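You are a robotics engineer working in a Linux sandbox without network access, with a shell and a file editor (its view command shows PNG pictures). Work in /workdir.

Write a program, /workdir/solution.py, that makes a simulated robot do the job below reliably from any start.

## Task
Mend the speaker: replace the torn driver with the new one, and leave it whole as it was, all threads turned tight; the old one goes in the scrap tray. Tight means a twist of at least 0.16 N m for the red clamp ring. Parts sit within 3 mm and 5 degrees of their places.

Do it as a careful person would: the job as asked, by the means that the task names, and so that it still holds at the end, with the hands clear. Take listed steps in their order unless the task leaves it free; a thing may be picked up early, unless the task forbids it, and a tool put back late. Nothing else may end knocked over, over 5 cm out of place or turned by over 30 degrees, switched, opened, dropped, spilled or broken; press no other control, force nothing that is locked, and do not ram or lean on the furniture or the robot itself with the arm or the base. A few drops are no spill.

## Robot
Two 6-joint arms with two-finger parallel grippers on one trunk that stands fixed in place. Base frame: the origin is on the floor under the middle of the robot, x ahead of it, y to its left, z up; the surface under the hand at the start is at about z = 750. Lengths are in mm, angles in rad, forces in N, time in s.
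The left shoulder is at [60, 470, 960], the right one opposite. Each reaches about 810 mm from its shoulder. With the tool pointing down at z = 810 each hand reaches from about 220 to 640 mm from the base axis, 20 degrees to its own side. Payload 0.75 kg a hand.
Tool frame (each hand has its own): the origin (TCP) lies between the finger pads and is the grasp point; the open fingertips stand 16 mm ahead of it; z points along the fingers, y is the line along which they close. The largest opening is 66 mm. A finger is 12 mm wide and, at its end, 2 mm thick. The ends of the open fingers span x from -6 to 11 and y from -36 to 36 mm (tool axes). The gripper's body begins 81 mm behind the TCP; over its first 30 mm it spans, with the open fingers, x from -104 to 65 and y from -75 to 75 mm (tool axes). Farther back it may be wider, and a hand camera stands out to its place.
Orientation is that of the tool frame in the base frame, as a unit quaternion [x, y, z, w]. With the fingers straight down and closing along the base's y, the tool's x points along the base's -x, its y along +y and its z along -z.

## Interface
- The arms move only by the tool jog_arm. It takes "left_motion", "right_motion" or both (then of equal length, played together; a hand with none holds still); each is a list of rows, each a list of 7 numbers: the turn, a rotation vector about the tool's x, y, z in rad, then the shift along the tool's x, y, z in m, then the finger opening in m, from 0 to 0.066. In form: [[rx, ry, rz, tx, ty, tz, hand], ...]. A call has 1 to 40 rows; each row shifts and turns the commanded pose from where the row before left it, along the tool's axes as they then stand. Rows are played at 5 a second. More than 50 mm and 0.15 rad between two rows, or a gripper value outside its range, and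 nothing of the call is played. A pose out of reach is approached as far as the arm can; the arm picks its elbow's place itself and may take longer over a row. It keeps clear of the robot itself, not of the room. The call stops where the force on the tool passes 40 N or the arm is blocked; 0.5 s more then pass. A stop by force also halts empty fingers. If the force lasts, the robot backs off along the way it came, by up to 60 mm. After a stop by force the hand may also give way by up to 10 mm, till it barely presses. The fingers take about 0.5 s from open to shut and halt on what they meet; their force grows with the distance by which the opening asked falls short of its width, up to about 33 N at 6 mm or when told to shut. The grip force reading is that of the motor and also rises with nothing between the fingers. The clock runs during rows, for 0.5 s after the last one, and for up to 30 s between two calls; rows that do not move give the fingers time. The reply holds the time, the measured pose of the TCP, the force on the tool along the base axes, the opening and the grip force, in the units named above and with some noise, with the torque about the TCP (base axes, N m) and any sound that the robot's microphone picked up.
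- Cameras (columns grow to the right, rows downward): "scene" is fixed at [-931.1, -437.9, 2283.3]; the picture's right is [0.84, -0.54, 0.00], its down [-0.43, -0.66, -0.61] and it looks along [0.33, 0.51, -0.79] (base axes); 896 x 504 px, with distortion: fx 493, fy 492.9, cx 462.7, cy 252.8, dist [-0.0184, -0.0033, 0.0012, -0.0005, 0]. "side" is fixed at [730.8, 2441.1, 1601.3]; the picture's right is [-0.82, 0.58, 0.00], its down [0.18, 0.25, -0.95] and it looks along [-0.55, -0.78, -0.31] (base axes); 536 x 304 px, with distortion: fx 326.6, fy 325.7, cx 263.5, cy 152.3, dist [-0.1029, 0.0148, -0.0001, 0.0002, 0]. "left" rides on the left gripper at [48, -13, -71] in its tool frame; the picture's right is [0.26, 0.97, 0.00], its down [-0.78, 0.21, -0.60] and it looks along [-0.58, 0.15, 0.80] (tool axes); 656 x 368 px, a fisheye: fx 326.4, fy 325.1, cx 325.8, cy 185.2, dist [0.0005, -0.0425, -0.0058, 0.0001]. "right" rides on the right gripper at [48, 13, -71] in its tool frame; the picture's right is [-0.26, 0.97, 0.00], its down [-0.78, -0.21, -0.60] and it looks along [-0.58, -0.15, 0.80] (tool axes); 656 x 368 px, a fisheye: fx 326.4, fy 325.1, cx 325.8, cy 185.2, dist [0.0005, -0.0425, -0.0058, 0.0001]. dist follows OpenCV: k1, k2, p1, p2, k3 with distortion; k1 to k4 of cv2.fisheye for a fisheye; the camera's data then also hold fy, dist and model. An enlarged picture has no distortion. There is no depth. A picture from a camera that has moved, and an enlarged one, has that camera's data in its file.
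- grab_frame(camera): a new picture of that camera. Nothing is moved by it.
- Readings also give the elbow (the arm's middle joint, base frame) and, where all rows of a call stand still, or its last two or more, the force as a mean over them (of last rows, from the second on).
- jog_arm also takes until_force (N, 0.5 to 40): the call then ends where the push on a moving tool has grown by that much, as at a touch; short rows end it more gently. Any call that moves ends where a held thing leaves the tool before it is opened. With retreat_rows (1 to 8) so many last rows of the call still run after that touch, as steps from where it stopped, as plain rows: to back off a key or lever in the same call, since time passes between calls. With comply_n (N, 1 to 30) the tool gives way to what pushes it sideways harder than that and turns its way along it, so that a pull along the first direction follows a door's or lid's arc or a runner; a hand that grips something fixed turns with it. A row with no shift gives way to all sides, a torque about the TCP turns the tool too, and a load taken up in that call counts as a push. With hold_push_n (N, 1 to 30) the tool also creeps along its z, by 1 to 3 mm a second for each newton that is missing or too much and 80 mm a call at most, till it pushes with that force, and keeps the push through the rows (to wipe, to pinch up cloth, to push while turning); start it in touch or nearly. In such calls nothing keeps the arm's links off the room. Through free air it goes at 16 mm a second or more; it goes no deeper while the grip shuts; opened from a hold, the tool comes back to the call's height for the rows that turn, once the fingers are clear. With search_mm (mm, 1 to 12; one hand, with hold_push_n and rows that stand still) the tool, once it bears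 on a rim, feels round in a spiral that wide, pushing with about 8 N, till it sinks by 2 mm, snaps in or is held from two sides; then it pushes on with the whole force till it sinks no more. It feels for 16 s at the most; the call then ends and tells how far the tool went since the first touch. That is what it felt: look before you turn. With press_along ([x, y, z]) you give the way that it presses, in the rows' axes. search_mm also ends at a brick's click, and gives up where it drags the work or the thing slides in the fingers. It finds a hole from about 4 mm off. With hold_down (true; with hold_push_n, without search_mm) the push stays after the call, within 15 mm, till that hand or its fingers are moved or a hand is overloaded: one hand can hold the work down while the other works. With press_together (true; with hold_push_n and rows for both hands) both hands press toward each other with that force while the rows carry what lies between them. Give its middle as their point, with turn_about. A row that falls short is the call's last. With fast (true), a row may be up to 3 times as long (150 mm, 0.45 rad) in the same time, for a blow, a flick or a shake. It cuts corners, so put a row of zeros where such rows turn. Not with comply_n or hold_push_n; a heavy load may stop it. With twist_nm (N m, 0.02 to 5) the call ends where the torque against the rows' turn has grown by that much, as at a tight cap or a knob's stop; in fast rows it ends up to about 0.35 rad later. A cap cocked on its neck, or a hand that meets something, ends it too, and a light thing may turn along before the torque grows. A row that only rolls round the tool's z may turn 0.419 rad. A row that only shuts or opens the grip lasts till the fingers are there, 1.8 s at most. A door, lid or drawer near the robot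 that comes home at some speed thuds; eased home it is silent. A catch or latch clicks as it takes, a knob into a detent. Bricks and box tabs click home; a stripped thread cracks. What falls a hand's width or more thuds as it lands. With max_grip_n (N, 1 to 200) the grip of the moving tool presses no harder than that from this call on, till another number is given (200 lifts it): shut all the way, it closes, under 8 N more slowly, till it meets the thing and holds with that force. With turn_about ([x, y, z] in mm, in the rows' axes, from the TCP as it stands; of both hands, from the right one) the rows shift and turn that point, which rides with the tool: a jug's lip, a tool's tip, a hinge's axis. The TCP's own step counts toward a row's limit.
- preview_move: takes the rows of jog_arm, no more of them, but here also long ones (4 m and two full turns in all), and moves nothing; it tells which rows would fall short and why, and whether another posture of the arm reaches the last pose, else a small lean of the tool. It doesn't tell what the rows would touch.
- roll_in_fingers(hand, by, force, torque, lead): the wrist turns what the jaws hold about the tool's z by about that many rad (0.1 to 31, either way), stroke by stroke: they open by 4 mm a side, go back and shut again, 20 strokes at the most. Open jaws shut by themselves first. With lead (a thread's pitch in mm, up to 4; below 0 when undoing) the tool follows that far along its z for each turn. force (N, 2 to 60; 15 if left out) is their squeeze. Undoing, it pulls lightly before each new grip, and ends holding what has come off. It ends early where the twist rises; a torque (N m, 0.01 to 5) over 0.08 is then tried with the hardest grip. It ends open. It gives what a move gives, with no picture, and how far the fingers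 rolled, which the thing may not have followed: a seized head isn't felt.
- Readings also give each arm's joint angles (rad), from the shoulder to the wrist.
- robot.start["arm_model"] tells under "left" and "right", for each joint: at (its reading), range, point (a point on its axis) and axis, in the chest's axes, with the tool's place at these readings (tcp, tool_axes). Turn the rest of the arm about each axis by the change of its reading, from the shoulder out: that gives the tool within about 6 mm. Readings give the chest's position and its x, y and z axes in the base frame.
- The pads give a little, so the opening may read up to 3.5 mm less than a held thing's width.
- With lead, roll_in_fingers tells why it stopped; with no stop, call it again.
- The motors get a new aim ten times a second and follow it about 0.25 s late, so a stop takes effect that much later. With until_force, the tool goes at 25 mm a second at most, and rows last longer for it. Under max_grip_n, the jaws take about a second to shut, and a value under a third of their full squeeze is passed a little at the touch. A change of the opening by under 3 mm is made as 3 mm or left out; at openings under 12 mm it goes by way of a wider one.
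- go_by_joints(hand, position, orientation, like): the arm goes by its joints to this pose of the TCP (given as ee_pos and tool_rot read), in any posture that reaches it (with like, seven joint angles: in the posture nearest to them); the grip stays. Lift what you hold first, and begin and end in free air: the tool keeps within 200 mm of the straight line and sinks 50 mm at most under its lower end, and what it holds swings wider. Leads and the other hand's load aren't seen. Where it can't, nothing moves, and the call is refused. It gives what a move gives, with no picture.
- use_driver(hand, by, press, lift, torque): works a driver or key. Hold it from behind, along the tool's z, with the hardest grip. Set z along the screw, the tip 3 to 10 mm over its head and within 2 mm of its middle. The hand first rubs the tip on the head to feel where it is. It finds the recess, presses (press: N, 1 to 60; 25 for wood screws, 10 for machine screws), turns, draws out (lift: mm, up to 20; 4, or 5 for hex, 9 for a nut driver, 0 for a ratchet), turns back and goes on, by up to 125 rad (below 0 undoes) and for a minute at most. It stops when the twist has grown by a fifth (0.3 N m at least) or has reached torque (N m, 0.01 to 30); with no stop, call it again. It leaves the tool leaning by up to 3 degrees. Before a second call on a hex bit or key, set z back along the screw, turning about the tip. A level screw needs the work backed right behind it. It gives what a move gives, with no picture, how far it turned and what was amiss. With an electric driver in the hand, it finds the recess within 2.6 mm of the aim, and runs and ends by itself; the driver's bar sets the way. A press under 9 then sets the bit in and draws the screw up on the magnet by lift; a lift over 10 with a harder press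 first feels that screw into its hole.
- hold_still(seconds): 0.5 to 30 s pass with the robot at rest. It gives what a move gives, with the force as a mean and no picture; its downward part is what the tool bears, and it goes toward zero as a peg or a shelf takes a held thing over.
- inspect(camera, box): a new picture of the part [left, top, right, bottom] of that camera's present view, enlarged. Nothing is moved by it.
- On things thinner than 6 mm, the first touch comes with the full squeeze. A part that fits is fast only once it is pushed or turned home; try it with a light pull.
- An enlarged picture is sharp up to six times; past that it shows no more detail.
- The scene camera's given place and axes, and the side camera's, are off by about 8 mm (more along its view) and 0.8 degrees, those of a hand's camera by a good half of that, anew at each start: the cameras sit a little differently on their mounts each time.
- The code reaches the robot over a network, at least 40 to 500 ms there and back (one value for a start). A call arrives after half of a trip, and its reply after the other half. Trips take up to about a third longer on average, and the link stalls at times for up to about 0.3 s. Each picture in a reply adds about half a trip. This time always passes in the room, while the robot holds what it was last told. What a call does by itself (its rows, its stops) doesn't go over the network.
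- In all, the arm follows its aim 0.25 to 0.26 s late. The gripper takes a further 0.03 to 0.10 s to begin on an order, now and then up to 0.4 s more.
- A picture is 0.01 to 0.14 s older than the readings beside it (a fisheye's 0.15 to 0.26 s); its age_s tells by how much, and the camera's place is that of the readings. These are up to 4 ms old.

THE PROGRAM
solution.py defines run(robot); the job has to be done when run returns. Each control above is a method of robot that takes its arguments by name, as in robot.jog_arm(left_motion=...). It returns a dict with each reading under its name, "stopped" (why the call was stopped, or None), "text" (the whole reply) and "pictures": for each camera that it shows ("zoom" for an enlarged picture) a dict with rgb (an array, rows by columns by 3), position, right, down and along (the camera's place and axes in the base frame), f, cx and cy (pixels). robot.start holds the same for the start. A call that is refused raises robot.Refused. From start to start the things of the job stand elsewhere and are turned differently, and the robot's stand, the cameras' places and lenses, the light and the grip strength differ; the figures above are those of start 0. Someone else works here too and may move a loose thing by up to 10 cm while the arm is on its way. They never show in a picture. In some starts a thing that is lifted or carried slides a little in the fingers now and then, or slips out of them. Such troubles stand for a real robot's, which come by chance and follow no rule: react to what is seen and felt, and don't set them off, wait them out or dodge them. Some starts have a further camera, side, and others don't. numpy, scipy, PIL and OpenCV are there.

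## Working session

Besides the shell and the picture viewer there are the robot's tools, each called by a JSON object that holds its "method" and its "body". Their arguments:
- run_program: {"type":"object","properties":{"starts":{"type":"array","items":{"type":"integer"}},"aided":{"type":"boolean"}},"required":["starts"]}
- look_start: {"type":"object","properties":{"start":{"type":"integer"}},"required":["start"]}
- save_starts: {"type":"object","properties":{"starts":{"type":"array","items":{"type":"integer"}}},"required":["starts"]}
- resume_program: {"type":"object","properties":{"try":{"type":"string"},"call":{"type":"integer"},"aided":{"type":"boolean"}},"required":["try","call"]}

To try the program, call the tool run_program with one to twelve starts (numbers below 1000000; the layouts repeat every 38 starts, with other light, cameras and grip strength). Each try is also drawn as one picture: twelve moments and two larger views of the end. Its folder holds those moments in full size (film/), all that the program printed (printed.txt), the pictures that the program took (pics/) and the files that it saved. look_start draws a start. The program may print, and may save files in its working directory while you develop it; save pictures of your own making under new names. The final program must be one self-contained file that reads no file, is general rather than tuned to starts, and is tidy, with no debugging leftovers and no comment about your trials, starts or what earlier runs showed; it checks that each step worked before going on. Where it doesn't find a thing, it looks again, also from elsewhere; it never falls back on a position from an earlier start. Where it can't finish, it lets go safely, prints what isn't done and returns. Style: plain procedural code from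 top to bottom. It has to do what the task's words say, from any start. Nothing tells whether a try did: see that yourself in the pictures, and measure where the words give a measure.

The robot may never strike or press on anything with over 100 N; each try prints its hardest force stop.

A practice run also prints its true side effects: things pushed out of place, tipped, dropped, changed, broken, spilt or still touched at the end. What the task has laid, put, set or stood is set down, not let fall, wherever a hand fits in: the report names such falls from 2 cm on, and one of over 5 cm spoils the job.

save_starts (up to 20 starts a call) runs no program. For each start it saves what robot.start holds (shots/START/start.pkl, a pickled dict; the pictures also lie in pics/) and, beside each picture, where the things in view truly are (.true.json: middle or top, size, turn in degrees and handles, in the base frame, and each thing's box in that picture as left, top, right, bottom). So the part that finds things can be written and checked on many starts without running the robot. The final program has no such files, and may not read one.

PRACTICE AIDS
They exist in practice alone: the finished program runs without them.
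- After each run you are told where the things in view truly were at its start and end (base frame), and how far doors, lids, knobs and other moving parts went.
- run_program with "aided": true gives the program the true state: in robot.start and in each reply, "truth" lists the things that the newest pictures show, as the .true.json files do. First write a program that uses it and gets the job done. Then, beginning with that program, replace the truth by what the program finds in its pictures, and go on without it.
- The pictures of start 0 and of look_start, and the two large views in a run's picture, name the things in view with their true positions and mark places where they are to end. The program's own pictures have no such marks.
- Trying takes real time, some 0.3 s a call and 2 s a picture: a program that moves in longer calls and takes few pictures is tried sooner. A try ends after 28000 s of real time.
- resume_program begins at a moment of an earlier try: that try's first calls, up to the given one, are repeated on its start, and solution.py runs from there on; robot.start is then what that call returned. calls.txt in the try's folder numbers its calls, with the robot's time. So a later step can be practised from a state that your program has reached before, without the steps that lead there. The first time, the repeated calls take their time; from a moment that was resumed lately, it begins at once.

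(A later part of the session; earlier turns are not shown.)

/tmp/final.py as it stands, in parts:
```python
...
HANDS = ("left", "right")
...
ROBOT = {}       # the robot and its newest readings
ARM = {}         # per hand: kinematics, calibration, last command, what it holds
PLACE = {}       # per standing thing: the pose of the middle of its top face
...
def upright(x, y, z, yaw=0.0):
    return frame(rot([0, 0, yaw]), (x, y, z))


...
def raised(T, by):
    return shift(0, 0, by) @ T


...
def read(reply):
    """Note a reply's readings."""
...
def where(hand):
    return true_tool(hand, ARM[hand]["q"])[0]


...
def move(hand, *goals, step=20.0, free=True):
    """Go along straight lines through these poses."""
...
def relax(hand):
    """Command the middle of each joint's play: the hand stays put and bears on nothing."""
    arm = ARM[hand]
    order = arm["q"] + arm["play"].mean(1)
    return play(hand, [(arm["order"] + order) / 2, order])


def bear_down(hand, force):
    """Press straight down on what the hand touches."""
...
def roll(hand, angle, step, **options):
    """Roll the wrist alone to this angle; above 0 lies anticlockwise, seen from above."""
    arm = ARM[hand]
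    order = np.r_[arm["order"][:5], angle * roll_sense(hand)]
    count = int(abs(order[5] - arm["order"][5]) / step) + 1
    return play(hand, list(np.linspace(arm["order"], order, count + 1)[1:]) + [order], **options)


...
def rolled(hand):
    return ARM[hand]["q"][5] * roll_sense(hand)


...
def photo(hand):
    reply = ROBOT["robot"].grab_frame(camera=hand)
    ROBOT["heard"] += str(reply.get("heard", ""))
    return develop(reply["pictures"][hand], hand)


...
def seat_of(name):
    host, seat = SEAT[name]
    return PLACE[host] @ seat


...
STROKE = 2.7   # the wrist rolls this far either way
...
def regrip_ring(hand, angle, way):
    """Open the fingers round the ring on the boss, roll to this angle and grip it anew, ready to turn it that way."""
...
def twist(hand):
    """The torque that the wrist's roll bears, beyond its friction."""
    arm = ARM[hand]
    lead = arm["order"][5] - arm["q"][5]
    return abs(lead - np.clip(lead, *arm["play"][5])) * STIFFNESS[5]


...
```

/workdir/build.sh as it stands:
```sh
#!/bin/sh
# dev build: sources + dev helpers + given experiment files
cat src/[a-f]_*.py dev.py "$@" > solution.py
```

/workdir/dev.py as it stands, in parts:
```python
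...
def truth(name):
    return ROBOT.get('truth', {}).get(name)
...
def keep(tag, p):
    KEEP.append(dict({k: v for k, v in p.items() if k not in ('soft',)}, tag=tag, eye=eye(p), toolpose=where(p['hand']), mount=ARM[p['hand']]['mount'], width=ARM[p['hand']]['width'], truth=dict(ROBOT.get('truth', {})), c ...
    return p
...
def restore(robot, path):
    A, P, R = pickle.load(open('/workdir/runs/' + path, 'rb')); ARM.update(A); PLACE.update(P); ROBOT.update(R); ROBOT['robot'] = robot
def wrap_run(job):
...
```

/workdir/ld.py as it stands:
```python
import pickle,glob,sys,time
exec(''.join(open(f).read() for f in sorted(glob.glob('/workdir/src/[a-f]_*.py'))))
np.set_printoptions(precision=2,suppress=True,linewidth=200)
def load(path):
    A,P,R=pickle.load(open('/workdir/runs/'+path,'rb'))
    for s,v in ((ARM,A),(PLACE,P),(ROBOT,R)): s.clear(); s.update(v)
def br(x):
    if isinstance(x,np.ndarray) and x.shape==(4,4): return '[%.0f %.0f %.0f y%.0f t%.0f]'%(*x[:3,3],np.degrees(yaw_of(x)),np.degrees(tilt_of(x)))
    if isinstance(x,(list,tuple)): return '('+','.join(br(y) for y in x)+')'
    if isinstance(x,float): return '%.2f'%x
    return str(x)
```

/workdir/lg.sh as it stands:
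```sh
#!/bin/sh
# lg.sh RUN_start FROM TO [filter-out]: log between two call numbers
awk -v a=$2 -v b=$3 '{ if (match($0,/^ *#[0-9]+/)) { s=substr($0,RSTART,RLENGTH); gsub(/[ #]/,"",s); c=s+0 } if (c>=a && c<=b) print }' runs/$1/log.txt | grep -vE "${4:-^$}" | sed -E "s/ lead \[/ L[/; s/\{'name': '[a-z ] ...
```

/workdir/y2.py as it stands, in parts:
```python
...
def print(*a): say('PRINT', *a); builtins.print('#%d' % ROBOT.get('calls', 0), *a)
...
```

View /tmp/m.png

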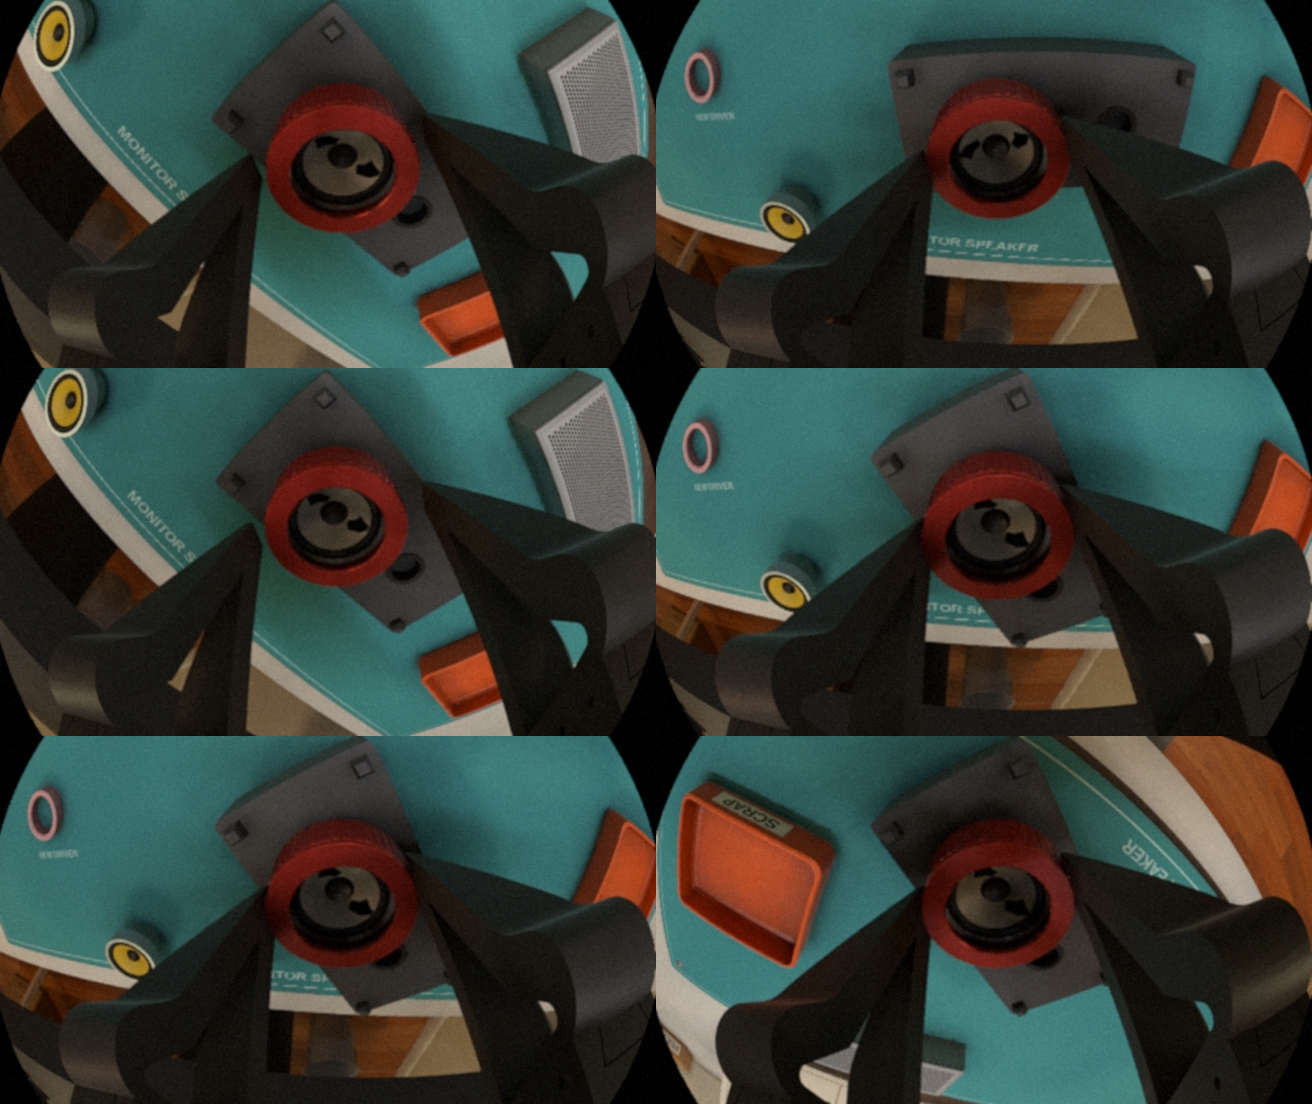

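```bash
cd /workdir && n=$(grep -n "lifts_off = False" runs/036_start35/log.txt | cut -d: -f1); sed -n "$((n-12)),$((n+28))p" runs/036_start35/log.txt | sed -E "s/ lead \[/ L[/; s/  +/ /g" | cut -c1-190; echo; for f in runs/05[24]*/log.txt; do grep -A1 ">> lifts_off" $f | grep moved | sed -E "s/.* lead \[/ L[/; s/  +/ /g" | cut -c1-100; done; grep -h "heard\|sound" runs/054_start147/log.txt | cut -c1-200
```

```text
 see ring 0.8849557522123894 true [344.0, -43.0, 803.0] top [794.0, 813.0] yaw 118.0 tilt 0 | err [0.88 6.09] -22.4
#158 settled r [345.6 -36.6 816.4] err [ 0.7 0.35 -2.23] [-0.07 -0.97 0. ] L[ -2 -20 -4 1 1 -7] F [1.8, 1.8, 1.0] T [-0.11, 0.11, -0.04] w 54.6 0.0
#159 grip 0 r [344.8 -36.6 816.3] L[ -3 -20 -4 -2 -2 -5] F [0.8, 2.5, 2.3] T [-0.23, 0.04, 0.0] w 44.5 32.4
#160 bear 3 r [344.9 -36.6 816.2] L[-2 0 1 -2 -4 -4] F [-6.3, -7.8, 5.8] T [0.22, -0.36, -0.06] w 44.5 33.5
#161 roll 2.70 q 2.686 tw 0.08 r [346.1 -37.1 815.7] L[ -1 -2 2 2 -3 -14] F [-2.6, -3.9, 7.1] T [0.14, 0.0, -0.07] w 44.1 32.9
#161 t396 >>> lifts_off right
#162 moved r [345.3 -38. 818.2] err [-0.84 -0.95 -7.52] [-0.53 0.31 -0.09] L[ -3 -47 -12 0 4 -3] F [1.2, 0.4, -6.1] T [0.26, -0.1, 0.04] w 44.1 32.5
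 detect ring pic 44 0.86 0.82 [345.3 -38.5 816.6 y-84] moved [1.62 0.26 0.5 ]
 see ring 0.8585858585858586 true [344.0, -44.0, 806.0] top [797.0, 816.0] yaw 68.0 tilt 1 | err [1.3 5.5] 27.6
 detect housing pic 44 0.89 0.63 [348.0 -59.0 788.6 y-84] moved [-0. 2.38 0.33]
 see housing 0.8854166666666666 true [347.0, -65.0, 777.0] top [757.0, 797.0] yaw -85.0 tilt 0 | err [1.03 5.95] 0.8
#164 moved r [345.8 -37.6 816.1] err [-0.33 -0.48 0.4 ] [-0.15 -0.05 -0.01] L[-7 -6 3 1 -8 -9] F [1.5, 3.9, 6.0] T [-0.19, 0.11, 0.03] w 44.1 31.6
#164 <<< lifts_off = False
#164 t401 >>> regrip_ring right -2.70 1
#166 grip 55 r [345.7 -37.4 816. ] L[ -2 -20 -5 -1 -1 -2] F [1.3, 2.4, 0.7] T [-0.24, 0.09, 0.01] w 55.0 0.0
#167 roll -2.80 q -2.800 tw 0.00 r [345.4 -38.2 815.7] L[ -3 -20 -6 0 -4 0] F [-4.5, -6.2, 0.1] T [0.18, -0.2, 0.09] w 55.0 0.1
#168 roll -2.70 q -2.710 tw 0.03 r [345.4 -38. 815.9] L[ -3 -20 -5 0 -4 -10] F [-4.1, -4.7, -0.5] T [0.19, -0.14, 0.04] w 55.0 0.1
 detect ring pic 45 0.88 0.94 [345.6 -37.6 814.1 y-84] moved [0.72 0.68 0.47]
 see ring 0.8849557522123894 true [345.0, -44.0, 804.0] top [795.0, 813.0] yaw 70.0 tilt 0 | err [0.63 6.44] 25.6
#171 settled r [345.9 -38.4 816.7] err [ 0.31 -0.83 -2.39] [-0.63 -1.15 -0.3 ] L[ -2 -41 -4 3 -7 -7] F [3.9, 3.9, -2.0] T [-0.12, 0.21, -0.03] w 55.0 0.1
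#172 grip 0 r [345.4 -37.8 817.4] L[ -3 -41 -1 2 -11 -6] F [-4.2, -6.8, -0.8] T [0.24, -0.1, -0.08] w 43.7 33.0
#173 bear 3 r [345.8 -37.6 816.4] L[-2 -1 0 -1 -2 -3] F [-0.7, -0.9, 8.4] T [-0.11, 0.12, 0.02] w 43.7 32.5
#174 roll 2.70 q 2.688 tw 0.02 r [346.2 -37.7 816.1] L[ -2 -3 1 2 -2 -12] F [-0.2, 0.0, 7.3] T [0.2, -0.09, -0.08] w 43.7 33.1
#174 t420 >>> lifts_off right
#175 moved r [345.7 -38.2 820.8] err [-0.5 -0.57 -5.34] [-0.52 0.27 0.42] L[ -3 -51 -8 0 -4 -4] F [-0.5, -1.4, -6.1] T [0.13, -0.22, -0.02] w 43.7 32.7
 detect ring pic 46 0.79 0.83 [346.3 -38.2 819.5 y-84] moved [0.74 0.65 0.77]
 see ring 0.79 true [346.0, -44.0, 810.0] top [799.0, 820.0] yaw 19.0 tilt 2 | err [0.35 5.77] 76.6
 detect housing pic 46 0.91 0.63 [348.8 -59.8 788.4 y-84] moved [0.78 3.03 0.11]
 see housing 0.9072164948453608 true [347.0, -65.0, 777.0] top [757.0, 797.0] yaw -85.0 tilt 0 | err [1.75 5.23] 0.9
#176 <<< lifts_off = True
 see_held True [0.56 0.4 1.36] tilt 1.4 [346.4 -38.3 819.4 y-84] {'name': 'red clamp ring', 'centre': [346.0, -44.0, 810.0], 'size': [46.0, 46.0, 18.0], 'yaw': 19.0, 'tilt': 2, 'foot_top_z':
#178 moved r [345.5 -38.7 833.5] err [-0.16 -0.44 -5.23] [-0.54 0.18 0.14] L[ -3 -51 -7 1 -4 -9] F [-2.4, -3.7, -6.4] T [0.27, -0.1, -0.07] w 43.7 32.3
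#179 roll 0.00 q 0.005 tw 0.09 r [346.2 -36.7 837. ] L[ -3 -45 -5 -1 -1 5] F [8.3, 10.0, -4.2] T [-0.26, 0.07, 0.04] w 43.7 32.4
#179 t429 >> spot_aside right
#179 t429 >>> next_leg old driver [419.2 -206.4 785.0 y-89] (0.00,0.30,0.60)
#179 <<< next_leg = ((right,(2.45,0.00,0),[419.2 -206.4 785.0 y-104]),True)
#179 t429 >>> next_leg new driver [346.5 -37.9 807.4 y-84] (0.00)
#179 <<< next_leg = ((left,(-0.81,0.00,0),[334.0 32.0 781.0 y-12]),False)
#179 << spot_aside = [514.0 -160.0 775.5 y121]
#179 t429 >> set_down right [514.0 -160.0 775.5 y121]
#179 t429 >>> carry right [514.0 -160.0 775.5 y121]

 L[ -1 -54 -2 1 -3 -1] F [1.1, -0.8, -6.3] T [-0.21, -0.14, -0.01] w 44.3 31.5
 L[ -1 -50 -12 3 7 1] F [0.5, 0.4, -5.9] T [0.28, -0.26, 0.01] w 44.1 30.0
 L[ 1 -52 -10 -2 2 2] F [-1.4, -1.3, -7.3] T [0.16, -0.22, 0.06] w 44.7 33.0
 L[ 2 -51 -6 3 -5 10] F [1.2, 2.0, -6.7] T [0.16, -0.17, 0.04] w 43.8 30.8
 L[ 3 -48 -10 1 -3 2] F [-0.1, -0.8, -6.9] T [0.17, -0.14, 0.0] w 44.2 31.8
 L[ -2 -51 -5 1 -6 -3] F [-0.5, -0.3, -6.8] T [-0.21, -0.25, 0.03] w 44.9 32.7
 L[ 3 -47 -19 -2 9 10] F [-1.4, 1.1, -6.2] T [-0.16, -0.23, -0.02] w 43.6 31.4
 L[ -1 -53 -2 1 -2 1] F [2.2, -1.6, -5.8] T [-0.19, -0.28, 0.0] w 44.0 26.6
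 L[ -3 -52 -14 3 10 2] F [1.2, 0.7, -6.6] T [0.18, -0.24, 0.06] w 44.8 33.0
 L[ 0 -48 -5 1 3 -2] F [6.4, 9.0, -5.8] T [0.11, -0.19, -0.02] w 44.6 32.3
 L[ 1 -44 -16 4 6 -2] F [-0.6, -1.0, -7.4] T [0.26, -0.2, -0.02] w 44.9 33.0
 L[ 0 -51 -9 1 1 -3] F [-1.0, 2.1, -7.3] T [-0.2, -0.15, 0.0] w 43.5 32.8
 L[ -2 -60 1 2 -5 5] F [-1.3, -2.6, -7.3] T [0.15, -0.19, 0.03] w 43.9 29.9
 L[ 1 -49 -9 -1 2 5] F [4.5, 8.3, -5.5] T [0.03, 0.0, -0.01] w 44.2 30.7
 L[ -1 -52 4 -1 -4 6] F [0.1, -0.3, -7.0] T [-0.17, -0.2, -0.02] w 43.9 32.7
 L[ -1 -50 -17 4 10 -2] F [0.1, 0.3, -5.5] T [0.26, -0.18, 0.01] w 44.1 30.8
 L[ -1 -53 -11 4 -1 -3] F [-1.8, 1.8, -6.9] T [-0.14, -0.17, -0.03] w 45.1 32.7
 L[ -3 -47 2 1 -1 -2] F [3.5, -5.2, -4.4] T [-0.04, -0.12, -0.04] w 43.5 32.6
 L[ 2 -50 -15 -1 3 4] F [4.1, 4.3, -5.6] T [0.0, 0.03, -0.02] w 43.7 33.0
 L[ 1 -57 -5 3 -1 8] F [0.7, 0.8, -9.0] T [0.26, -0.28, 0.04] w 43.8 29.1
 L[ -1 -54 -8 1 0 -2] F [-1.1, -1.0, -7.8] T [0.25, -0.19, 0.04] w 43.8 33.1
 L[ -6 -52 -13 4 9 -6] F [-1.5, 1.6, -6.8] T [-0.27, -0.14, 0.01] w 43.9 31.3
   #116 jog_arm None ['heard: pop']
```

```bash
cd /workdir && W=200 ./lg.sh 054_start147 212 363 "settled|moved r|detect|next_leg|spot_aside|carry" | grep -E "PRINT|see ring|see housing|see_held|roll|lifts_off|bear|stopped|force" | sed -E "s/ L\[[^]]*\]//" | cut -c1-170 | head -90
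```

```text
 see_held True [ 2.72 0.33 -8.8 ] tilt 1.0 [391.7 -98.3 847.9 y-81] 'centre': [395.0, -101.0, 838.0], 'yaw': 6.0, 'tilt': 1, 'foot_top_z': [829.0, 848.0]}
 see ring 0.93 true [396.0, -101.0, 804.0] top [795.0, 813.0] yaw 7.0 tilt 0 | err [-5.21 2.66] -88.2
 see ring 0.86 true [396.0, -101.0, 804.0] top [795.0, 813.0] yaw 7.0 tilt 0 | err [-5.45 3.4 ] -88.2
 see_held True [-0.99 0.56 5.12] tilt 0.5 [390.2 -97.1 813.9 y-81] 'centre': [395.0, -101.0, 804.0], 'yaw': 6.0, 'tilt': 0, 'foot_top_z': [795.0, 813.0]}
 see_held True [-1.29 0.6 5.47] tilt 0.5 [380.5 -3.9 814.3 y-81] 'centre': [386.0, -7.0, 805.0], 'yaw': 6.0, 'tilt': 1, 'foot_top_z': [795.0, 814.0]}
PRINT Once more: something lies where the ring was to stand
 see_held True [-0.54 0.44 4.07] tilt 1.7 [383.4 -2.5 812.0 y-81] 'centre': [388.0, -7.0, 804.0], 'yaw': 5.0, 'tilt': 0, 'foot_top_z': [795.0, 813.0]}
 see_held True [0.11 0.47 3.24] tilt 0.4 [307.6 -89.9 818.7 y-82] 'centre': [312.0, -94.0, 810.0], 'yaw': 4.0, 'tilt': 1, 'foot_top_z': [800.0, 819.0]}
PRINT Once more: something lies where the ring was to stand
 see_held True [2.26 0.6 0.06] tilt 1.6 [308.3 -87.3 812.5 y-81] 'centre': [313.0, -92.0, 804.0], 'yaw': 4.0, 'tilt': 0, 'foot_top_z': [795.0, 813.0]}
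 see_held True [2.21 0.54 0.15] tilt 0.2 [391.7 -96.9 847.0 y-81] 'centre': [396.0, -101.0, 838.0], 'yaw': 4.0, 'tilt': 2, 'foot_top_z': [828.0, 848.0]}
 see housing 0.67 true [385.0, -120.0, 777.0] top [757.0, 797.0] yaw -116.0 tilt 0 | err [-4.57 2.81] -0.8
PRINT Once more: the housing has moved
 see housing 0.69 true [385.0, -120.0, 777.0] top [757.0, 797.0] yaw -116.0 tilt 0 | err [-4.59 2.81] -0.8
 see ring 0.85 true [395.0, -101.0, 804.0] top [795.0, 813.0] yaw 4.0 tilt 0 | err [-4.84 3.45] 59.2
 see ring 0.85 true [395.0, -101.0, 804.0] top [795.0, 813.0] yaw 4.0 tilt 0 | err [-5.12 3.6 ] 59.2
#274 roll -0.10 q -0.08 tw 0.10 r [389.3 -97.9 819.4] F [-0.3, 0.3, -0.8] T [-0.09, -0.03, 0.06] w 60.0 0.0
#275 roll 0.00 q -0.00 tw 0.02 r [389.5 -97.6 819.7] F [-6.4, -7.4, -1.2] T [0.19, -0.23, 0.06] w 60.0 0.1
 see ring 0.84 true [395.0, -101.0, 804.0] top [795.0, 813.0] yaw 4.0 tilt 0 | err [-5.08 4.15] 59.2
#277 t566 >>> lifts_off right
 see ring 0.78 true [394.0, -101.0, 809.0] top [800.0, 819.0] yaw 3.0 tilt 1 | err [-4.41 3.63] 60.2
 see housing 0.0 true [384.0, -121.0, 783.0] top [762.0, 804.0] yaw -117.0 tilt 1 | err [-3.59 3.81] 0.2
#279 <<< lifts_off = True
 see_held True [-1.28 0.37 7.27] tilt 0.7 [389.9 -97.2 818.1 y-117] 'centre': [394.0, -101.0, 810.0], 'yaw': 3.0, 'tilt': 1, 'foot_top_z': [800.0, 820.0]}
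#282 roll 0.00 q -0.00 tw 0.04 r [388.7 -98.8 838.1] F [1.2, 0.8, -6.8] T [0.28, -0.21, -0.06] w 43.8 32.9
 see_held True [-0.62 0.63 6.07] tilt 0.4 [438.8 -180.5 813.6 y-116] 'centre': [443.0, -184.0, 804.0], 'yaw': 4.0, 'tilt': 0, 'foot_top_z': [795.0, 814.0]}
PRINT Once more: something lies where the ring was to stand
 see_held True [0.67 0.51 3.4 ] tilt 1.9 [440.8 -179.5 811.8 y-117] 'centre': [445.0, -183.0, 804.0], 'yaw': 3.0, 'tilt': 0, 'foot_top_z': [794.0, 813.0]}
 see_held True [1.08 0.53 3.01] tilt 0.7 [321.3 -267.3 817.7 y-118] 'centre': [325.0, -271.0, 809.0], 'yaw': 1.0, 'tilt': 1, 'foot_top_z': [799.0, 819.0]}
 #290 jog_arm stopped in row 11 (right hand): the force on the tool passed its limit at 40 N (the readings are from after the stop); the commanded pose is now the measure
PRINT Once more: the right hand ran into something
 see_held True [ 3.91 0.61 -6.41] tilt 1.4 [321.3 -268.4 812.7 y-118] 'centre': [325.0, -273.0, 804.0], 'yaw': 2.0, 'tilt': 0, 'foot_top_z': [795.0, 813.0]}
 see_held True [ 3.69 0.57 -6.06] tilt 0.9 [385.6 -99.0 846.2 y-117] 'centre': [390.0, -103.0, 837.0], 'yaw': 3.0, 'tilt': 3, 'foot_top_z': [827.0, 848.0]}
 see ring 0.84 true [391.0, -104.0, 804.0] top [795.0, 813.0] yaw 2.0 tilt 0 | err [-4.63 2.89] 61.2
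 see ring 0.85 true [391.0, -104.0, 804.0] top [795.0, 813.0] yaw 2.0 tilt 0 | err [-4.56 3.44] 61.2
 see_held True [-0.64 0.48 4.7 ] tilt 0.4 [386.4 -100.3 813.8 y-117] 'centre': [391.0, -104.0, 804.0], 'yaw': 2.0, 'tilt': 0, 'foot_top_z': [795.0, 813.0]}
 see_held True [-1.88 0.32 6.09] tilt 2.4 [332.9 -258.2 812.1 y-117] 'centre': [336.0, -263.0, 804.0], 'yaw': 2.0, 'tilt': 0, 'foot_top_z': [795.0, 813.0]}
PRINT Once more: something lies where the ring was to stand
 see_held True [-2.61 0.13 2.91] tilt 2.5 [332.9 -258.5 811.5 y-117] 'centre': [336.0, -263.0, 804.0], 'yaw': 3.0, 'tilt': 0, 'foot_top_z': [795.0, 813.0]}
 see_held True [-2.15 0.38 1.46] tilt 1.4 [314.1 -323.2 812.5 y-116] 'centre': [317.0, -327.0, 804.0], 'yaw': 4.0, 'tilt': 0, 'foot_top_z': [795.0, 813.0]}
 #325 jog_arm stopped in row 9 (right hand): the force on the tool passed its limit at 40 N (the readings are from after the stop); the commanded pose is now the measured
PRINT Once more: the right hand ran into something
 see_held True [-3.03 0.22 -7.81] tilt 1.5 [314.5 -324.0 812.2 y-117] 'centre': [317.0, -328.0, 804.0], 'yaw': 4.0, 'tilt': 0, 'foot_top_z': [795.0, 813.0]}
 see_held True [-2.12 0.34 -8.56] tilt 0.5 [385.4 -102.0 850.8 y-116] 'centre': [390.0, -106.0, 841.0], 'yaw': 4.0, 'tilt': 1, 'foot_top_z': [832.0, 851.0]}
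 see ring 0.88 true [391.0, -104.0, 804.0] top [795.0, 813.0] yaw 4.0 tilt 0 | err [-5.06 2.85] 59.4
 see ring 0.85 true [391.0, -104.0, 804.0] top [795.0, 813.0] yaw 4.0 tilt 0 | err [-5.13 3.16] 59.4
 see_held True [-0.44 0.55 3.99] tilt 0.2 [385.8 -100.5 814.1 y-117] 'centre': [391.0, -104.0, 804.0], 'yaw': 4.0, 'tilt': 0, 'foot_top_z': [795.0, 813.0]}
 see_held True [-3.27 0.18 6.36] tilt 3.9 [326.6 -308.4 810.9 y-117] 'centre': [329.0, -313.0, 804.0], 'yaw': 3.0, 'tilt': 0, 'foot_top_z': [795.0, 813.0]}
PRINT Once more: something lies where the ring was to stand
PRINT Stopped: ten attempts have failed. Not done: take the clamp ring off, put the torn driver in the scrap tray, put the new driver in, screw the clamp ring tight, pres
 see_held True [-8.47 -0.23 1.17] tilt 2.8 [325.0 -314.1 810.8 y-116] 'centre': [327.0, -319.0, 804.0], 'yaw': 4.0, 'tilt': 0, 'foot_top_z': [795.0, 813.0]}
 see_held True [-8.05 0.07 -0.71] tilt 1.3 [550.2 -272.1 807.2 y-116] 'centre': [554.0, -276.0, 799.0], 'yaw': 4.0, 'tilt': 3, 'foot_top_z': [788.0, 809.0]}
```

```bash
cd /workdir && sed -n 80,140p dev.py; ls runs/054_start147/*.pkl; ls *.py | tr '\n' ' '; grep -l "restore(" *.py
```

```text
        say('#%d t%.0f' % (ROBOT.get('calls', 0), ROBOT.get('reply', {}).get('time', 0)), '>' * (DEPTH_[0] + 1), fname, *[brief(x) for x in a], *['%s=%s' % (n, brief(v)) for n, v in k.items()]); DEPTH_[0] += 1
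        try: r = f(*a, **k)
        finally: DEPTH_[0] -= 1
        if r is not None: say('#%d' % ROBOT.get('calls', 0), '<' * (DEPTH_[0] + 1), fname, '=', brief(r))
        return r
    globals()[fname] = g
trace('photo', lambda r, hand: keep('p', r))
def _d(r, picture, name, guess=None, within=0):
    if KEEP and np.array_equal(KEEP[-1]['q'], picture['q']): KEEP[-1].setdefault('dets', []).append((name, None if r is None else (r['pose'], r['outline'])))
    say('      detect', name, 'pic', len(KEEP) - 1, None if r is None else '%.2f %.2f %s' % (r['match'], r['shown'], brief(r['place'])), '' if r is None or guess is None else 'moved %s' % gap_between(guess, r['place'])[:3])
trace('detect', _d)
trace('see', lambda r, hand, name, *a, **k: say('      see', name, r, versus(name)))
trace('find_mount', lambda r, p: say('mount', r))
runs/054_start147/cp133.pkl
runs/054_start147/cp363.pkl
runs/054_start147/cp40.pkl
runs/054_start147/keep.pkl
runs/054_start147/rec.pkl
runs/054_start147/state.pkl
base.py cam.py crop.py d1.py d2.py dev.py dtest.py e1.py e2.py e3.py ed.py falldbg.py fallset.py falltest.py fallview.py fit1.py fit2.py fit3.py fit4.py fit5.py fit6.py heldset.py heldtest.py heldtest2.py heldtest3.py heldview.py hist.py kin.py ld.py leads.py legtest.py lint.py maps.py mc.py mont.py mp.py off.py overdbg.py overfit.py overtest.py p1.py plan_test.py rc.py rel.py solution.py st.py t1.py t119.py t2.py t3.py t4.py t5.py view.py vis.py x1.py x2.py x3.py x4.py x5.py x6.py x7.py x_common.py y1.py y10.py y11.py y12.py y13.py y2.py y3.py y4.py y5.py y6.py y7.py y8.py y9.py dev.py
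solution.py
x6.py
x7.py
y11.py
y12.py
y5.py
y6.py
y8.py
y9.py
```

```bash
cd /workdir && cat y12.py; cat > z1.py <<'EOF'
def resume_at(robot, run, cp, call):
    restore(robot, '%s/%s' % (run, cp))
    rec = pickle.load(open('/workdir/runs/%s/rec.pkl' % run, 'rb'))
    nxt = [r for r in rec if r['call'] > call][0]
    for h in HANDS: ARM[h]['order'] = nxt['order'][h].copy()
    ROBOT['calls'] = call
    for t in robot.start.get('truth') or []: ROBOT.setdefault('truth', {})[t['name']] = t
    read(robot.start)
def show(tag):
    photo('right'); r, h = truth('red clamp ring'), truth('black speaker housing')
    builtins.print(tag, 'ring', r['centre'], r['yaw'], r['tilt'], r['foot_top_z'], 'housing', h['centre'], h['yaw'], h['foot_top_z'], 'tw %.2f' % twist('right'), ROBOT['reply']['right_force'], ROBOT['reply']['right_torque'], where('right')[:3, 3].round(1), ROBOT['heard'][-30:])
def job(robot):
    resume_at(robot, '054_start147', 'cp133.pkl', 189)
    hand = 'right'
    ARM[hand].update(opening=0.0, grips='ring', parked=False)
    PLACE['housing'] = upright(393.6, -120.7, 787.8, np.radians(-81)); PLACE['ring'] = raised(seat_of('ring'), 4.8); PLACE['old driver'] = seat_of('new driver')
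    show('start')
    regrip_ring(hand, -STROKE, 1)
    show('regripped')
    for force in (12, 17, 23):
        bear_down(hand, force)
        roll(hand, rolled(hand) + 0.7, 0.07)
        show('force %d' % force)
    relax(hand); show('relaxed')
    start = where(hand)
    move(hand, raised(start, 12), step=2, free=False); show('lifted')
run = wrap_run(job)
EOF
./build.sh y2.py z1.py
```

```text
def job(robot):
    call = 49
    restore(robot, '046_start111/cp40.pkl')
    R = pickle.load(open('/workdir/runs/046_start111/rec.pkl', 'rb'))
    cur = [r for r in R if r['call'] > call][0]
    for h in HANDS: ARM[h]['order'] = cur['order'][h].copy()
    ROBOT['calls'] = call; read(robot.start)
    hand = 'right' if where('right')[2, 3] < 850 else 'left'
    ARM[hand].update(opening=66.0)
    base = where(hand)
    def g(opening, **k):
        ARM[hand].update(opening=float(opening), grips=None)
        r = play(hand, [ARM[hand]['order']], **k)
        return '%s/%.1f/%.0f' % (r.get('heard') or '-', r[hand + '_finger_gap'], r[hand + '_finger_force'])
    print('first', g(0), g(66))
    rng = np.random.default_rng(1)
    for mode in (200, 28, 200, 28):
        out = []
        for k in range(16):
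            T = base @ shift(0, 1.6 * (-1) ** k, 0) @ frame(rot([rng.uniform(-0.03, 0.03), 0, rng.uniform(-0.03, 0.03)]))
            move(hand, T, step=3, free=False)
            a, b = g(0, max_grip_n=mode), g(66)
            out.append(a.split('/')[0] + b.split('/')[0])
        print(mode, ' '.join(out), a)
run = wrap_run(job)
```

{"method": "resume_program", "body": {"try": "054_start147", "call": 189, "aided": true}}

```text
start 147: the program ran to its end; ended at 420 s after 19 calls; force stops 0; side effects: sp box is still touched; sp ring is still touched; picture: runs/055_start147/film.png
truly, at the start (base frame, mm): black speaker housing middle [405.0, -137.0, 777.0], turned -116.0 degrees; new driver middle [317.0, 13.0, 769.0], turned -79.0 degrees; grey speaker grille middle [405.0, -137.0, 800.0], turned -116.0 degrees; scrap top [408.0, -306.0, 761.0], turned -90.0 degrees; teal kit board middle [438.0, -96.0, 758.0], turned -90.0 degrees; scrap tray middle [408.0, -306.0, 768.0], turned -90.0 degrees; leaflet middle [741.0, -113.0, 883.0], turned -88.0 degrees
truly, at the end (base frame, mm): black speaker housing middle [396.0, -126.0, 777.0], turned -75.0 degrees; new driver middle [317.0, 13.0, 769.0], turned -79.0 degrees; red clamp ring middle [390.0, -105.0, 804.0], turned 76.0 degrees; grey speaker grille middle [520.0, -174.0, 770.0], turned -82.0 degrees; torn driver middle [390.0, -104.0, 794.0], turned -76.0 degrees; scrap top [408.0, -306.0, 761.0], turned -90.0 degrees; teal kit board middle [438.0, -96.0, 758.0], turned -90.0 degrees; scrap tray middle [408.0, -306.0, 768.0], turned -90.0 degrees; leaflet middle [741.0, -113.0, 883.0], turned -88.0 degrees; yellow cloth middle [704.0, 322.0, 772.0], its own corners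 [[594.0, 291.0, 751.0], [718.0, 285.0, 751.0], [748.0, 402.0, 751.0], [675.0, 268.0, 772.0]], 18% lying open
start ring [394.0, -102.0, 804.0] 69.0 0 [795.0, 813.0] housing [397.0, -124.0, 777.0] -80.0 [757.0, 797.0] tw 0.04 [-0.1, 1.0, 18.9] [-0.45, 0.36, -0.04] [391.7 -97.9 827.1] pop
regripped ring [393.0, -102.0, 804.0] 69.0 0 [795.0, 813.0] housing [397.0, -124.0, 777.0] -80.0 [757.0, 797.0] tw 0.00 [4.6, 5.1, 0.7] [-0.05, 0.02, -0.01] [389.5 -97.7 817.2] pop
force 12 ring [390.0, -104.0, 804.0] 74.0 0 [795.0, 813.0] housing [395.0, -125.0, 777.0] -76.0 [757.0, 797.0] tw 0.31 [-4.7, -2.2, 12.4] [0.15, -0.15, -0.39] [384.2 -95.6 811.9] pop
 **k)
  File "solution.py", line 470, in roll
    return play(hand, list(np.linspace(arm["order"], order, count + 1)[1:]) + [order], **options)
  File "solution.py", line 293, in play
    raise Mishap("the %s slipped out of the fingers" % name)
<run_path>.Mishap: the ring slipped out of the fingers
```

```bash
cd /workdir && python - <<'EOF'
s=open('z1.py').read()
a=s.index("    regrip_ring(hand, -STROKE, 1)"); b=s.index("run = wrap_run")
s=s[:a]+'''    def lift_test():
        relax(hand); start = where(hand)
        move(hand, raised(start, 7), step=2, free=False); show('lifted')
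        up = truth('black speaker housing')['centre'][2] < 778.5 and truth('red clamp ring')['centre'][2] > 806
        if not up: move(hand, start, step=2, free=False)
        return up
    regrip_ring(hand, -1.0, -1)
    show('regripped')
    for back in (0.3, 0.8, 1.6):
        bear_down(hand, 6)
        a = rolled(hand)
        roll(hand, a - back, 0.1); show('in %.1f' % back)
        bear_down(hand, 3)
        r = roll(hand, a + 0.5, 0.1, twist_nm=0.08); show('out %s' % r['stopped'])
        if lift_test(): break
        regrip_ring(hand, -1.0, -1)
'''+s[b:]
open('z1.py','w').write(s)
EOF
./build.sh y2.py z1.py
```

```text
(no output)
```

{"method": "resume_program", "body": {"try": "054_start147", "call": 189, "aided": true}}

```text
start 147: the program ran to its end; ended at 420 s after 23 calls; force stops 0; side effects: sp ring is still touched; picture: runs/056_start147/film.png
truly, at the start (base frame, mm): black speaker housing middle [405.0, -137.0, 777.0], turned -116.0 degrees; new driver middle [317.0, 13.0, 769.0], turned -79.0 degrees; grey speaker grille middle [405.0, -137.0, 800.0], turned -116.0 degrees; scrap top [408.0, -306.0, 761.0], turned -90.0 degrees; teal kit board middle [438.0, -96.0, 758.0], turned -90.0 degrees; scrap tray middle [408.0, -306.0, 768.0], turned -90.0 degrees; leaflet middle [741.0, -113.0, 883.0], turned -88.0 degrees
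truly, at the end (base frame, mm): black speaker housing middle [397.0, -123.0, 777.0], turned -80.0 degrees; new driver middle [317.0, 13.0, 769.0], turned -79.0 degrees; red clamp ring middle [394.0, -100.0, 808.0], turned 82.0 degrees; grey speaker grille middle [520.0, -174.0, 770.0], turned -82.0 degrees; torn driver middle [393.0, -101.0, 794.0], turned -80.0 degrees; scrap top [408.0, -306.0, 761.0], turned -90.0 degrees; teal kit board middle [438.0, -96.0, 758.0], turned -90.0 degrees; scrap tray middle [408.0, -306.0, 768.0], turned -90.0 degrees; leaflet middle [741.0, -113.0, 883.0], turned -88.0 degrees; yellow cloth middle [704.0, 322.0, 772.0], its own corners [[594.0, 291.0, 751.0], [718.0, 285.0, 751.0], [748.0, 402.0, 751.0], [675.0, 268.0, 772.0]], 18% lying open
start ring [394.0, -102.0, 804.0] 69.0 0 [795.0, 813.0] housing [397.0, -124.0, 777.0] -80.0 [757.0, 797.0] tw 0.04 [-0.1, 1.0, 18.9] [-0.45, 0.36, -0.04] [391.7 -97.9 827.1] pop
regripped ring [394.0, -101.0, 804.0] 69.0 0 [795.0, 813.0] housing [398.0, -123.0, 777.0] -80.0 [757.0, 797.0] tw 0.01 [3.8, 4.6, 0.8] [-0.21, 0.17, 0.03] [388.6 -97.6 817.6] pop
in 0.3 ring [394.0, -101.0, 804.0] 52.0 0 [795.0, 813.0] housing [397.0, -123.0, 777.0] -80.0 [757.0, 797.0] tw 0.01 [2.9, 1.0, 9.4] [0.12, -0.22, 0.08] [388.3 -97.3 817.5] pop
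out stopped in row 7 (right hand): the torque grew by the amount asked; the commanded pose is now the measured one ring [394.0, -101.0, 804.0] 83.0 1 [795.0, 814.0] housing [397.0, -123.0, 777.0] -80.0 [757.0, 797.0] tw 0.00 [1.6, 1.7, 1.9] [-0.22, 0.22, 0.02] [388.4 -97.7 817.5] pop
lifted ring [394.0, -100.0, 808.0] 82.0 1 [798.0, 817.0] housing [397.0, -123.0, 777.0] -80.0 [757.0, 797.0] tw 0.00 [-0.4, -0.2, -5.9] [0.2, -0.19, 0.02] [389.  -97.3 821. ] pop
```

```bash
cd /workdir && for f in runs/0[345]*/log.txt; do awk '/>> lifts_off/{f=1} f&&/detect housing/{print $5,$6} /<< lifts_off/{f=0}' $f; done | sort | awk '{printf "%s/%s ", $1,$2}'; echo; W=170 ./lg.sh 054_start141 44 75 "settled|detect|next_leg" | sed -E "s/ L\[[^]]*\]//; s/ T \[[^]]*\]//" | head -70
```

```text
0.68/0.57 0.69/0.53 0.69/0.54 0.70/0.52 0.71/0.50 0.72/0.50 0.74/0.48 0.75/0.41 0.76/0.45 0.76/0.47 0.76/0.56 0.76/0.82 0.77/0.45 0.77/0.47 0.77/0.51 0.78/0.43 0.79/0.43 0.79/0.53 0.80/0.44 0.80/0.45 0.80/0.45 0.80/0.51 0.80/0.58 0.81/0.48 0.81/0.49 0.81/0.55 0.81/0.60 0.81/0.66 0.81/0.81 0.82/0.40 0.82/0.44 0.82/0.49 0.83/0.43 0.83/0.44 0.83/0.45 0.83/0.48 0.83/0.66 0.83/0.67 0.84/0.47 0.84/0.47 0.84/0.61 0.84/0.66 0.85/0.46 0.85/0.51 0.85/0.83 0.86/0.46 0.86/0.66 0.87/0.53 0.87/0.60 0.87/0.63 0.87/0.63 0.87/0.64 0.88/0.66 0.88/0.67 0.89/0.63 0.89/0.66 0.89/0.69 0.90/0.62 0.90/0.63 0.90/0.66 0.90/0.66 0.90/0.67 0.90/0.67 0.90/0.68 0.90/0.77 0.91/0.58 0.91/0.63 0.91/0.66 0.91/0.66 0.91/0.68 0.91/0.69 0.92/0.54 0.92/0.60 0.92/0.65 0.92/0.66 0.92/0.66 0.92/0.66 0.92/0.67 0.92/0.68 0.93/0.65 0.93/0.69 0.93/0.69 0.93/0.69 0.94/0.66 0.95/0.67 0.95/0.68 0.97/0.68 0.97/0.69 None/ None/ None/ None/ None/ None/ None/ None/ None/ None/ None/ 
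#45 moved l [486.8 196.3 852. ] err [-0.61 0.34 -1.22] [-0.09 0.19 -0.25] F [3.0, -3.2, 4.0] w 66.0 0.1
 see speaker 0.99 true [488.0, 190.0, 800.0] top [787.0, 813.0] yaw -72.0 tilt 0 | err [0.05 3.46] -0.4
#47 moved l [485.8 194.1 837.5] err [-1.64 -1.15 0.06] [-0.03 0.3 0.11] F [0.1, 1.6, 3.4] w 66.0 0.1
#50 moved l [487.1 195.6 793.6] err [-0.41 0.36 0.17] [-0.02 -0.17 -0.22] F [4.4, -0.8, 4.1] w 66.0 0.2
#51 grip 0 l [487. 195.5 793.4] F [6.0, -1.9, 7.8] w 59.8 32.7
 see_held False [ -7.8 0. -17.31] tilt 0.0 [487.6 193.3 812.3 y-72] 'centre': [488.0, 190.0, 800.0], 'yaw': -72.0, 'tilt': 0, 'foot_top_z': [787.0, 813.0]}
#52 t120 >>>> set_down left [346.0 -64.0 813.0 y-89]
#52 t120 >>>>> carry left [346.0 -64.0 813.0 y-89] 0
#53 moved l [485.9 196.8 817. ] err [-1.06 1.26 -5.11] [0.54 0.64 0.06] F [3.1, -1.0, -7.0] w 58.8 32.9
#54 moved l [345.4 -59.7 817.3] err [-0.67 2.01 -4.88] [0.55 0.31 0.26] F [-10.0, 18.0, -1.6] w 58.8 33.1
 see_held False [ -7.8 0. -17.31] tilt 0.6 [345.4 -62.2 836.1 y-89] 'centre': [343.0, -64.0, 802.0], 'yaw': -89.0, 'tilt': 0, 'foot_top_z': [789.0, 815.0]}
#56 moved l [345.5 -59.4 815.3] err [-0.59 2.32 7.11] [0.35 0.26 0.06] F [-0.5, 1.9, 16.8] w 58.8 32.4
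PRINT Once more: something lies where the speaker was to stand
#56 t134 > clear_hands
 see_held False [ -7.8 0. -17.31] tilt 0.4 [345.5 -61.8 834.1 y-89] 'centre': [343.0, -63.0, 800.0], 'yaw': -90.0, 'tilt': 0, 'foot_top_z': [787.0, 813.0]}
#57 t134 >> spot_aside left
#57 << spot_aside = [454.0 -16.0 813.0 y-89]
#57 t134 >> set_down left [454.0 -16.0 813.0 y-89] 12
#57 t134 >>> carry left [454.0 -16.0 813.0 y-89] 12
#58 moved l [343.7 -56.7 828.3] err [ -1.71 2.72 -14.84] [ 1.31 0.77 -0.35] F [-0.5, 0.4, -9.8] w 58.8 32.9
#59 moved l [454.2 -13.3 831.4] err [ 0.18 0.38 -2.79] [ 0.14 0.11 -0.42] F [-17.7, 19.4, -2.3] w 58.8 32.8
 see_held False [ -7.8 0. -17.31] tilt 0.2 [454.2 -15.7 850.2 y-90] 'centre': [452.0, -19.0, 817.0], 'yaw': -90.0, 'tilt': 0, 'foot_top_z': [804.0, 830.0]}
#61 moved l [454.1 -13.5 814.6] err [0.03 0.23 6.41] [-0.19 -0.02 -0.04] F [9.0, -8.5, 14.5] w 58.8 32.8
PRINT Once more: something lies where the speaker was to stand
#61 t145 > clear_hands
 see_held False [ -7.8 0. -17.31] tilt 0.2 [454.0 -15.7 833.4 y-89] 'centre': [452.0, -19.0, 800.0], 'yaw': -90.0, 'tilt': 0, 'foot_top_z': [787.0, 813.0]}
#62 t145 >> spot_aside left
#62 << spot_aside = [514.0 152.0 813.0 y-89]
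#62 t145 >> set_down left [514.0 152.0 813.0 y-89] 12
#62 t145 >>> carry left [514.0 152.0 813.0 y-89] 12
#63 moved l [452.4 -10.9 826.3] err [ -1.65 2.55 -16.85] [1.06 0.79 0.18] F [4.0, -5.3, -7.7] w 58.8 33.1
#64 moved l [511.5 156.7 821.1] err [ -2.52 2.42 -13.01] [0.57 1.23 0.25] F [10.8, -7.0, -6.9] w 58.8 33.2
 see_held False [ -7.8 0. -17.31] tilt 1.4 [511.9 154.2 840.0 y-89] 'centre': [511.0, 151.0, 806.0], 'yaw': -89.0, 'tilt': 2, 'foot_top_z': [792.0, 821.0]}
#66 moved l [514.2 155.3 815. ] err [0.12 1.02 6.85] [ 0.11 -0.14 0.03] F [1.0, 2.1, 13.5] w 58.8 33.2
#66 t156 >>> let_go left
#68 grip 66 l [514.2 155.2 815.2] F [6.9, -4.4, -1.5] w 66.0 0.0
#69 moved l [514.7 155.4 860.8] err [ 0.55 0.23 -1.4 ] [0.3 0.28 0.16] F [-3.3, 3.0, -5.4] w 66.0 0.1
#70 t167 > remove_grille
#70 t167 >> pull_grille
#70 t167 >>> work_spot speaker
#70 <<< work_spot = [346.0 -64.0 813.0 y-89]
#70 t167 >>> bring speaker [346.0 -64.0 813.0 y-89]
#70 t167 >>>> reach_for left speaker (3.14,0.00,-14)
#70 t167 >>>>> find left speaker 1.58
 see speaker 0.88 true [514.0, 149.0, 800.0] top [787.0, 813.0] yaw -90.0 tilt 0 | err [1.13 3.22] 0.5
PRINT Once more: the speaker has moved
#72 t174 > clear_hands
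#74 grip 66 l [425.5 56.7 952.7] F [3.5, -6.8, 2.0] w 66.0 0.1
#75 moved l [425.6 56.5 952.8] err [ 0.06 -0.16 0.08] [-0.05 -0.03 -0.03] F [-5.1, 8.4, -3.2] w 66.0 0.0
#75 t179 >> anchor left
```

```bash
cd /workdir && cat heldtest3.py | head -50; W=170 ./lg.sh 054_start145 455 480 "settled|detect|next_leg" | sed -E "s/ L\[[^]]*\]//; s/ T \[[^]]*\]//" | grep -E "see_held|PRINT|reach_for"; python - <<'EOF'
import pickle,cv2,numpy as np
ims=[]
for r,a,b in (('054_start141',51,63),('054_start145',462,473)):
    K=pickle.load(open('/workdir/runs/%s/keep.pkl'%r,'rb'))
    print([(i,k['call']) for i,k in enumerate(K) if a<=k['call']<=b])
    ims+=[K[i]['rgb'][:,:,::-1] for i,k in enumerate(K) if a<=k['call']<=b][:3]
cv2.imwrite('/tmp/m.png',np.hstack([np.vstack(ims[:3]),np.vstack(ims[3:6])]))
EOF
```

```text
exec(open('/workdir/ld.py').read())
S=[o for o in pickle.load(open('tmp/held.pkl','rb')) if not(o['run']=='039_start50' and 62<o['p']['call']<170)]
last=None; rows=[]
for o in S[int(sys.argv[1])::4]:
    if o['run']!=last: load(o['run']+'/state.pkl'); last=o['run']
    p=o['p']; p['soft']=cv2.GaussianBlur(p['rgb'].astype(np.float32),(0,0),0.8); T=o['T']; hand=p['hand']
    arm=ARM[hand]; arm['q']=p['q']; arm['holds']=o['name']; W=where(hand)
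    g=inv(W)@T; g[1,3]=0; arm['grasp']=g
    t=time.time(); ok=see_held(hand,p); see_held(hand,p); dt=(time.time()-t)/2; ref=arm['grasp'].copy(); h=(inv(held(hand))@eye(p))[2,3]
    row=[h,ok,np.linalg.norm(ref[:3,3]-g[:3,3]),dt]
    for dx,dz,tl in ((0,7,0),(0,15,0.05),(3,5,0.25),(45,0,0),(-45,0,0)):
        arm['grasp']=inv(W)@raised(W@shift(0,0,14)@frame(rot([0,tl,0]))@shift(0,0,-14)@ref@shift(dx,0,0),dz)
        s=see_held(hand,p); e=np.linalg.norm(arm['grasp'][:3,3]-ref[:3,3]); row.append(e if s else -1)
    rows.append(row)
pickle.dump(rows,open('/tmp/r%s.pkl'%sys.argv[1],'wb'))
 see_held True [ 2.63 -0.3 -20.93] tilt 0.6 [341.5 65.3 814.3 y-102] 'centre': [348.0, 64.0, 800.0], 'yaw': -102.0, 'tilt': 0, 'foot_top_z': [787.0, 813.0]}
 see_held False [ 2.63 -0.3 -20.93] tilt 1.1 [395.7 32.0 838.8 y-101] 'centre': [402.0, 32.0, 801.0], 'yaw': -97.0, 'tilt': 2, 'foot_top_z': [787.0, 815.0]}
PRINT Once more: something lies where the speaker was to stand
 see_held False [ 2.63 -0.3 -20.93] tilt 0.3 [397.3 30.4 838.1 y-101] 'centre': [403.0, 30.0, 801.0], 'yaw': -97.0, 'tilt': 1, 'foot_top_z': [787.0, 814.0]}
 see_held False [ 2.63 -0.3 -20.93] tilt 0.5 [514.8 117.6 848.7 y-83] 'centre': [521.0, 117.0, 810.0], 'yaw': -80.0, 'tilt': 1, 'foot_top_z': [796.0, 825.0]}
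PRINT Once more: something lies where the speaker was to stand
 see_held False [ 2.63 -0.3 -20.93] tilt 0.2 [515.6 116.4 838.0 y-83] 'centre': [521.0, 116.0, 800.0], 'yaw': -80.0, 'tilt': 0, 'foot_top_z': [787.0, 814.0]}
 see_held False [ 2.63 -0.3 -20.93] tilt 0.4 [503.0 247.0 855.8 y-14] 'centre': [509.0, 244.0, 817.0], 'yaw': -11.0, 'tilt': 1, 'foot_top_z': [803.0, 831.0]}
[(19, 52), (20, 55), (21, 57), (22, 60), (23, 62)]
[(96, 463), (97, 466), (98, 468), (99, 471), (100, 473)]
```

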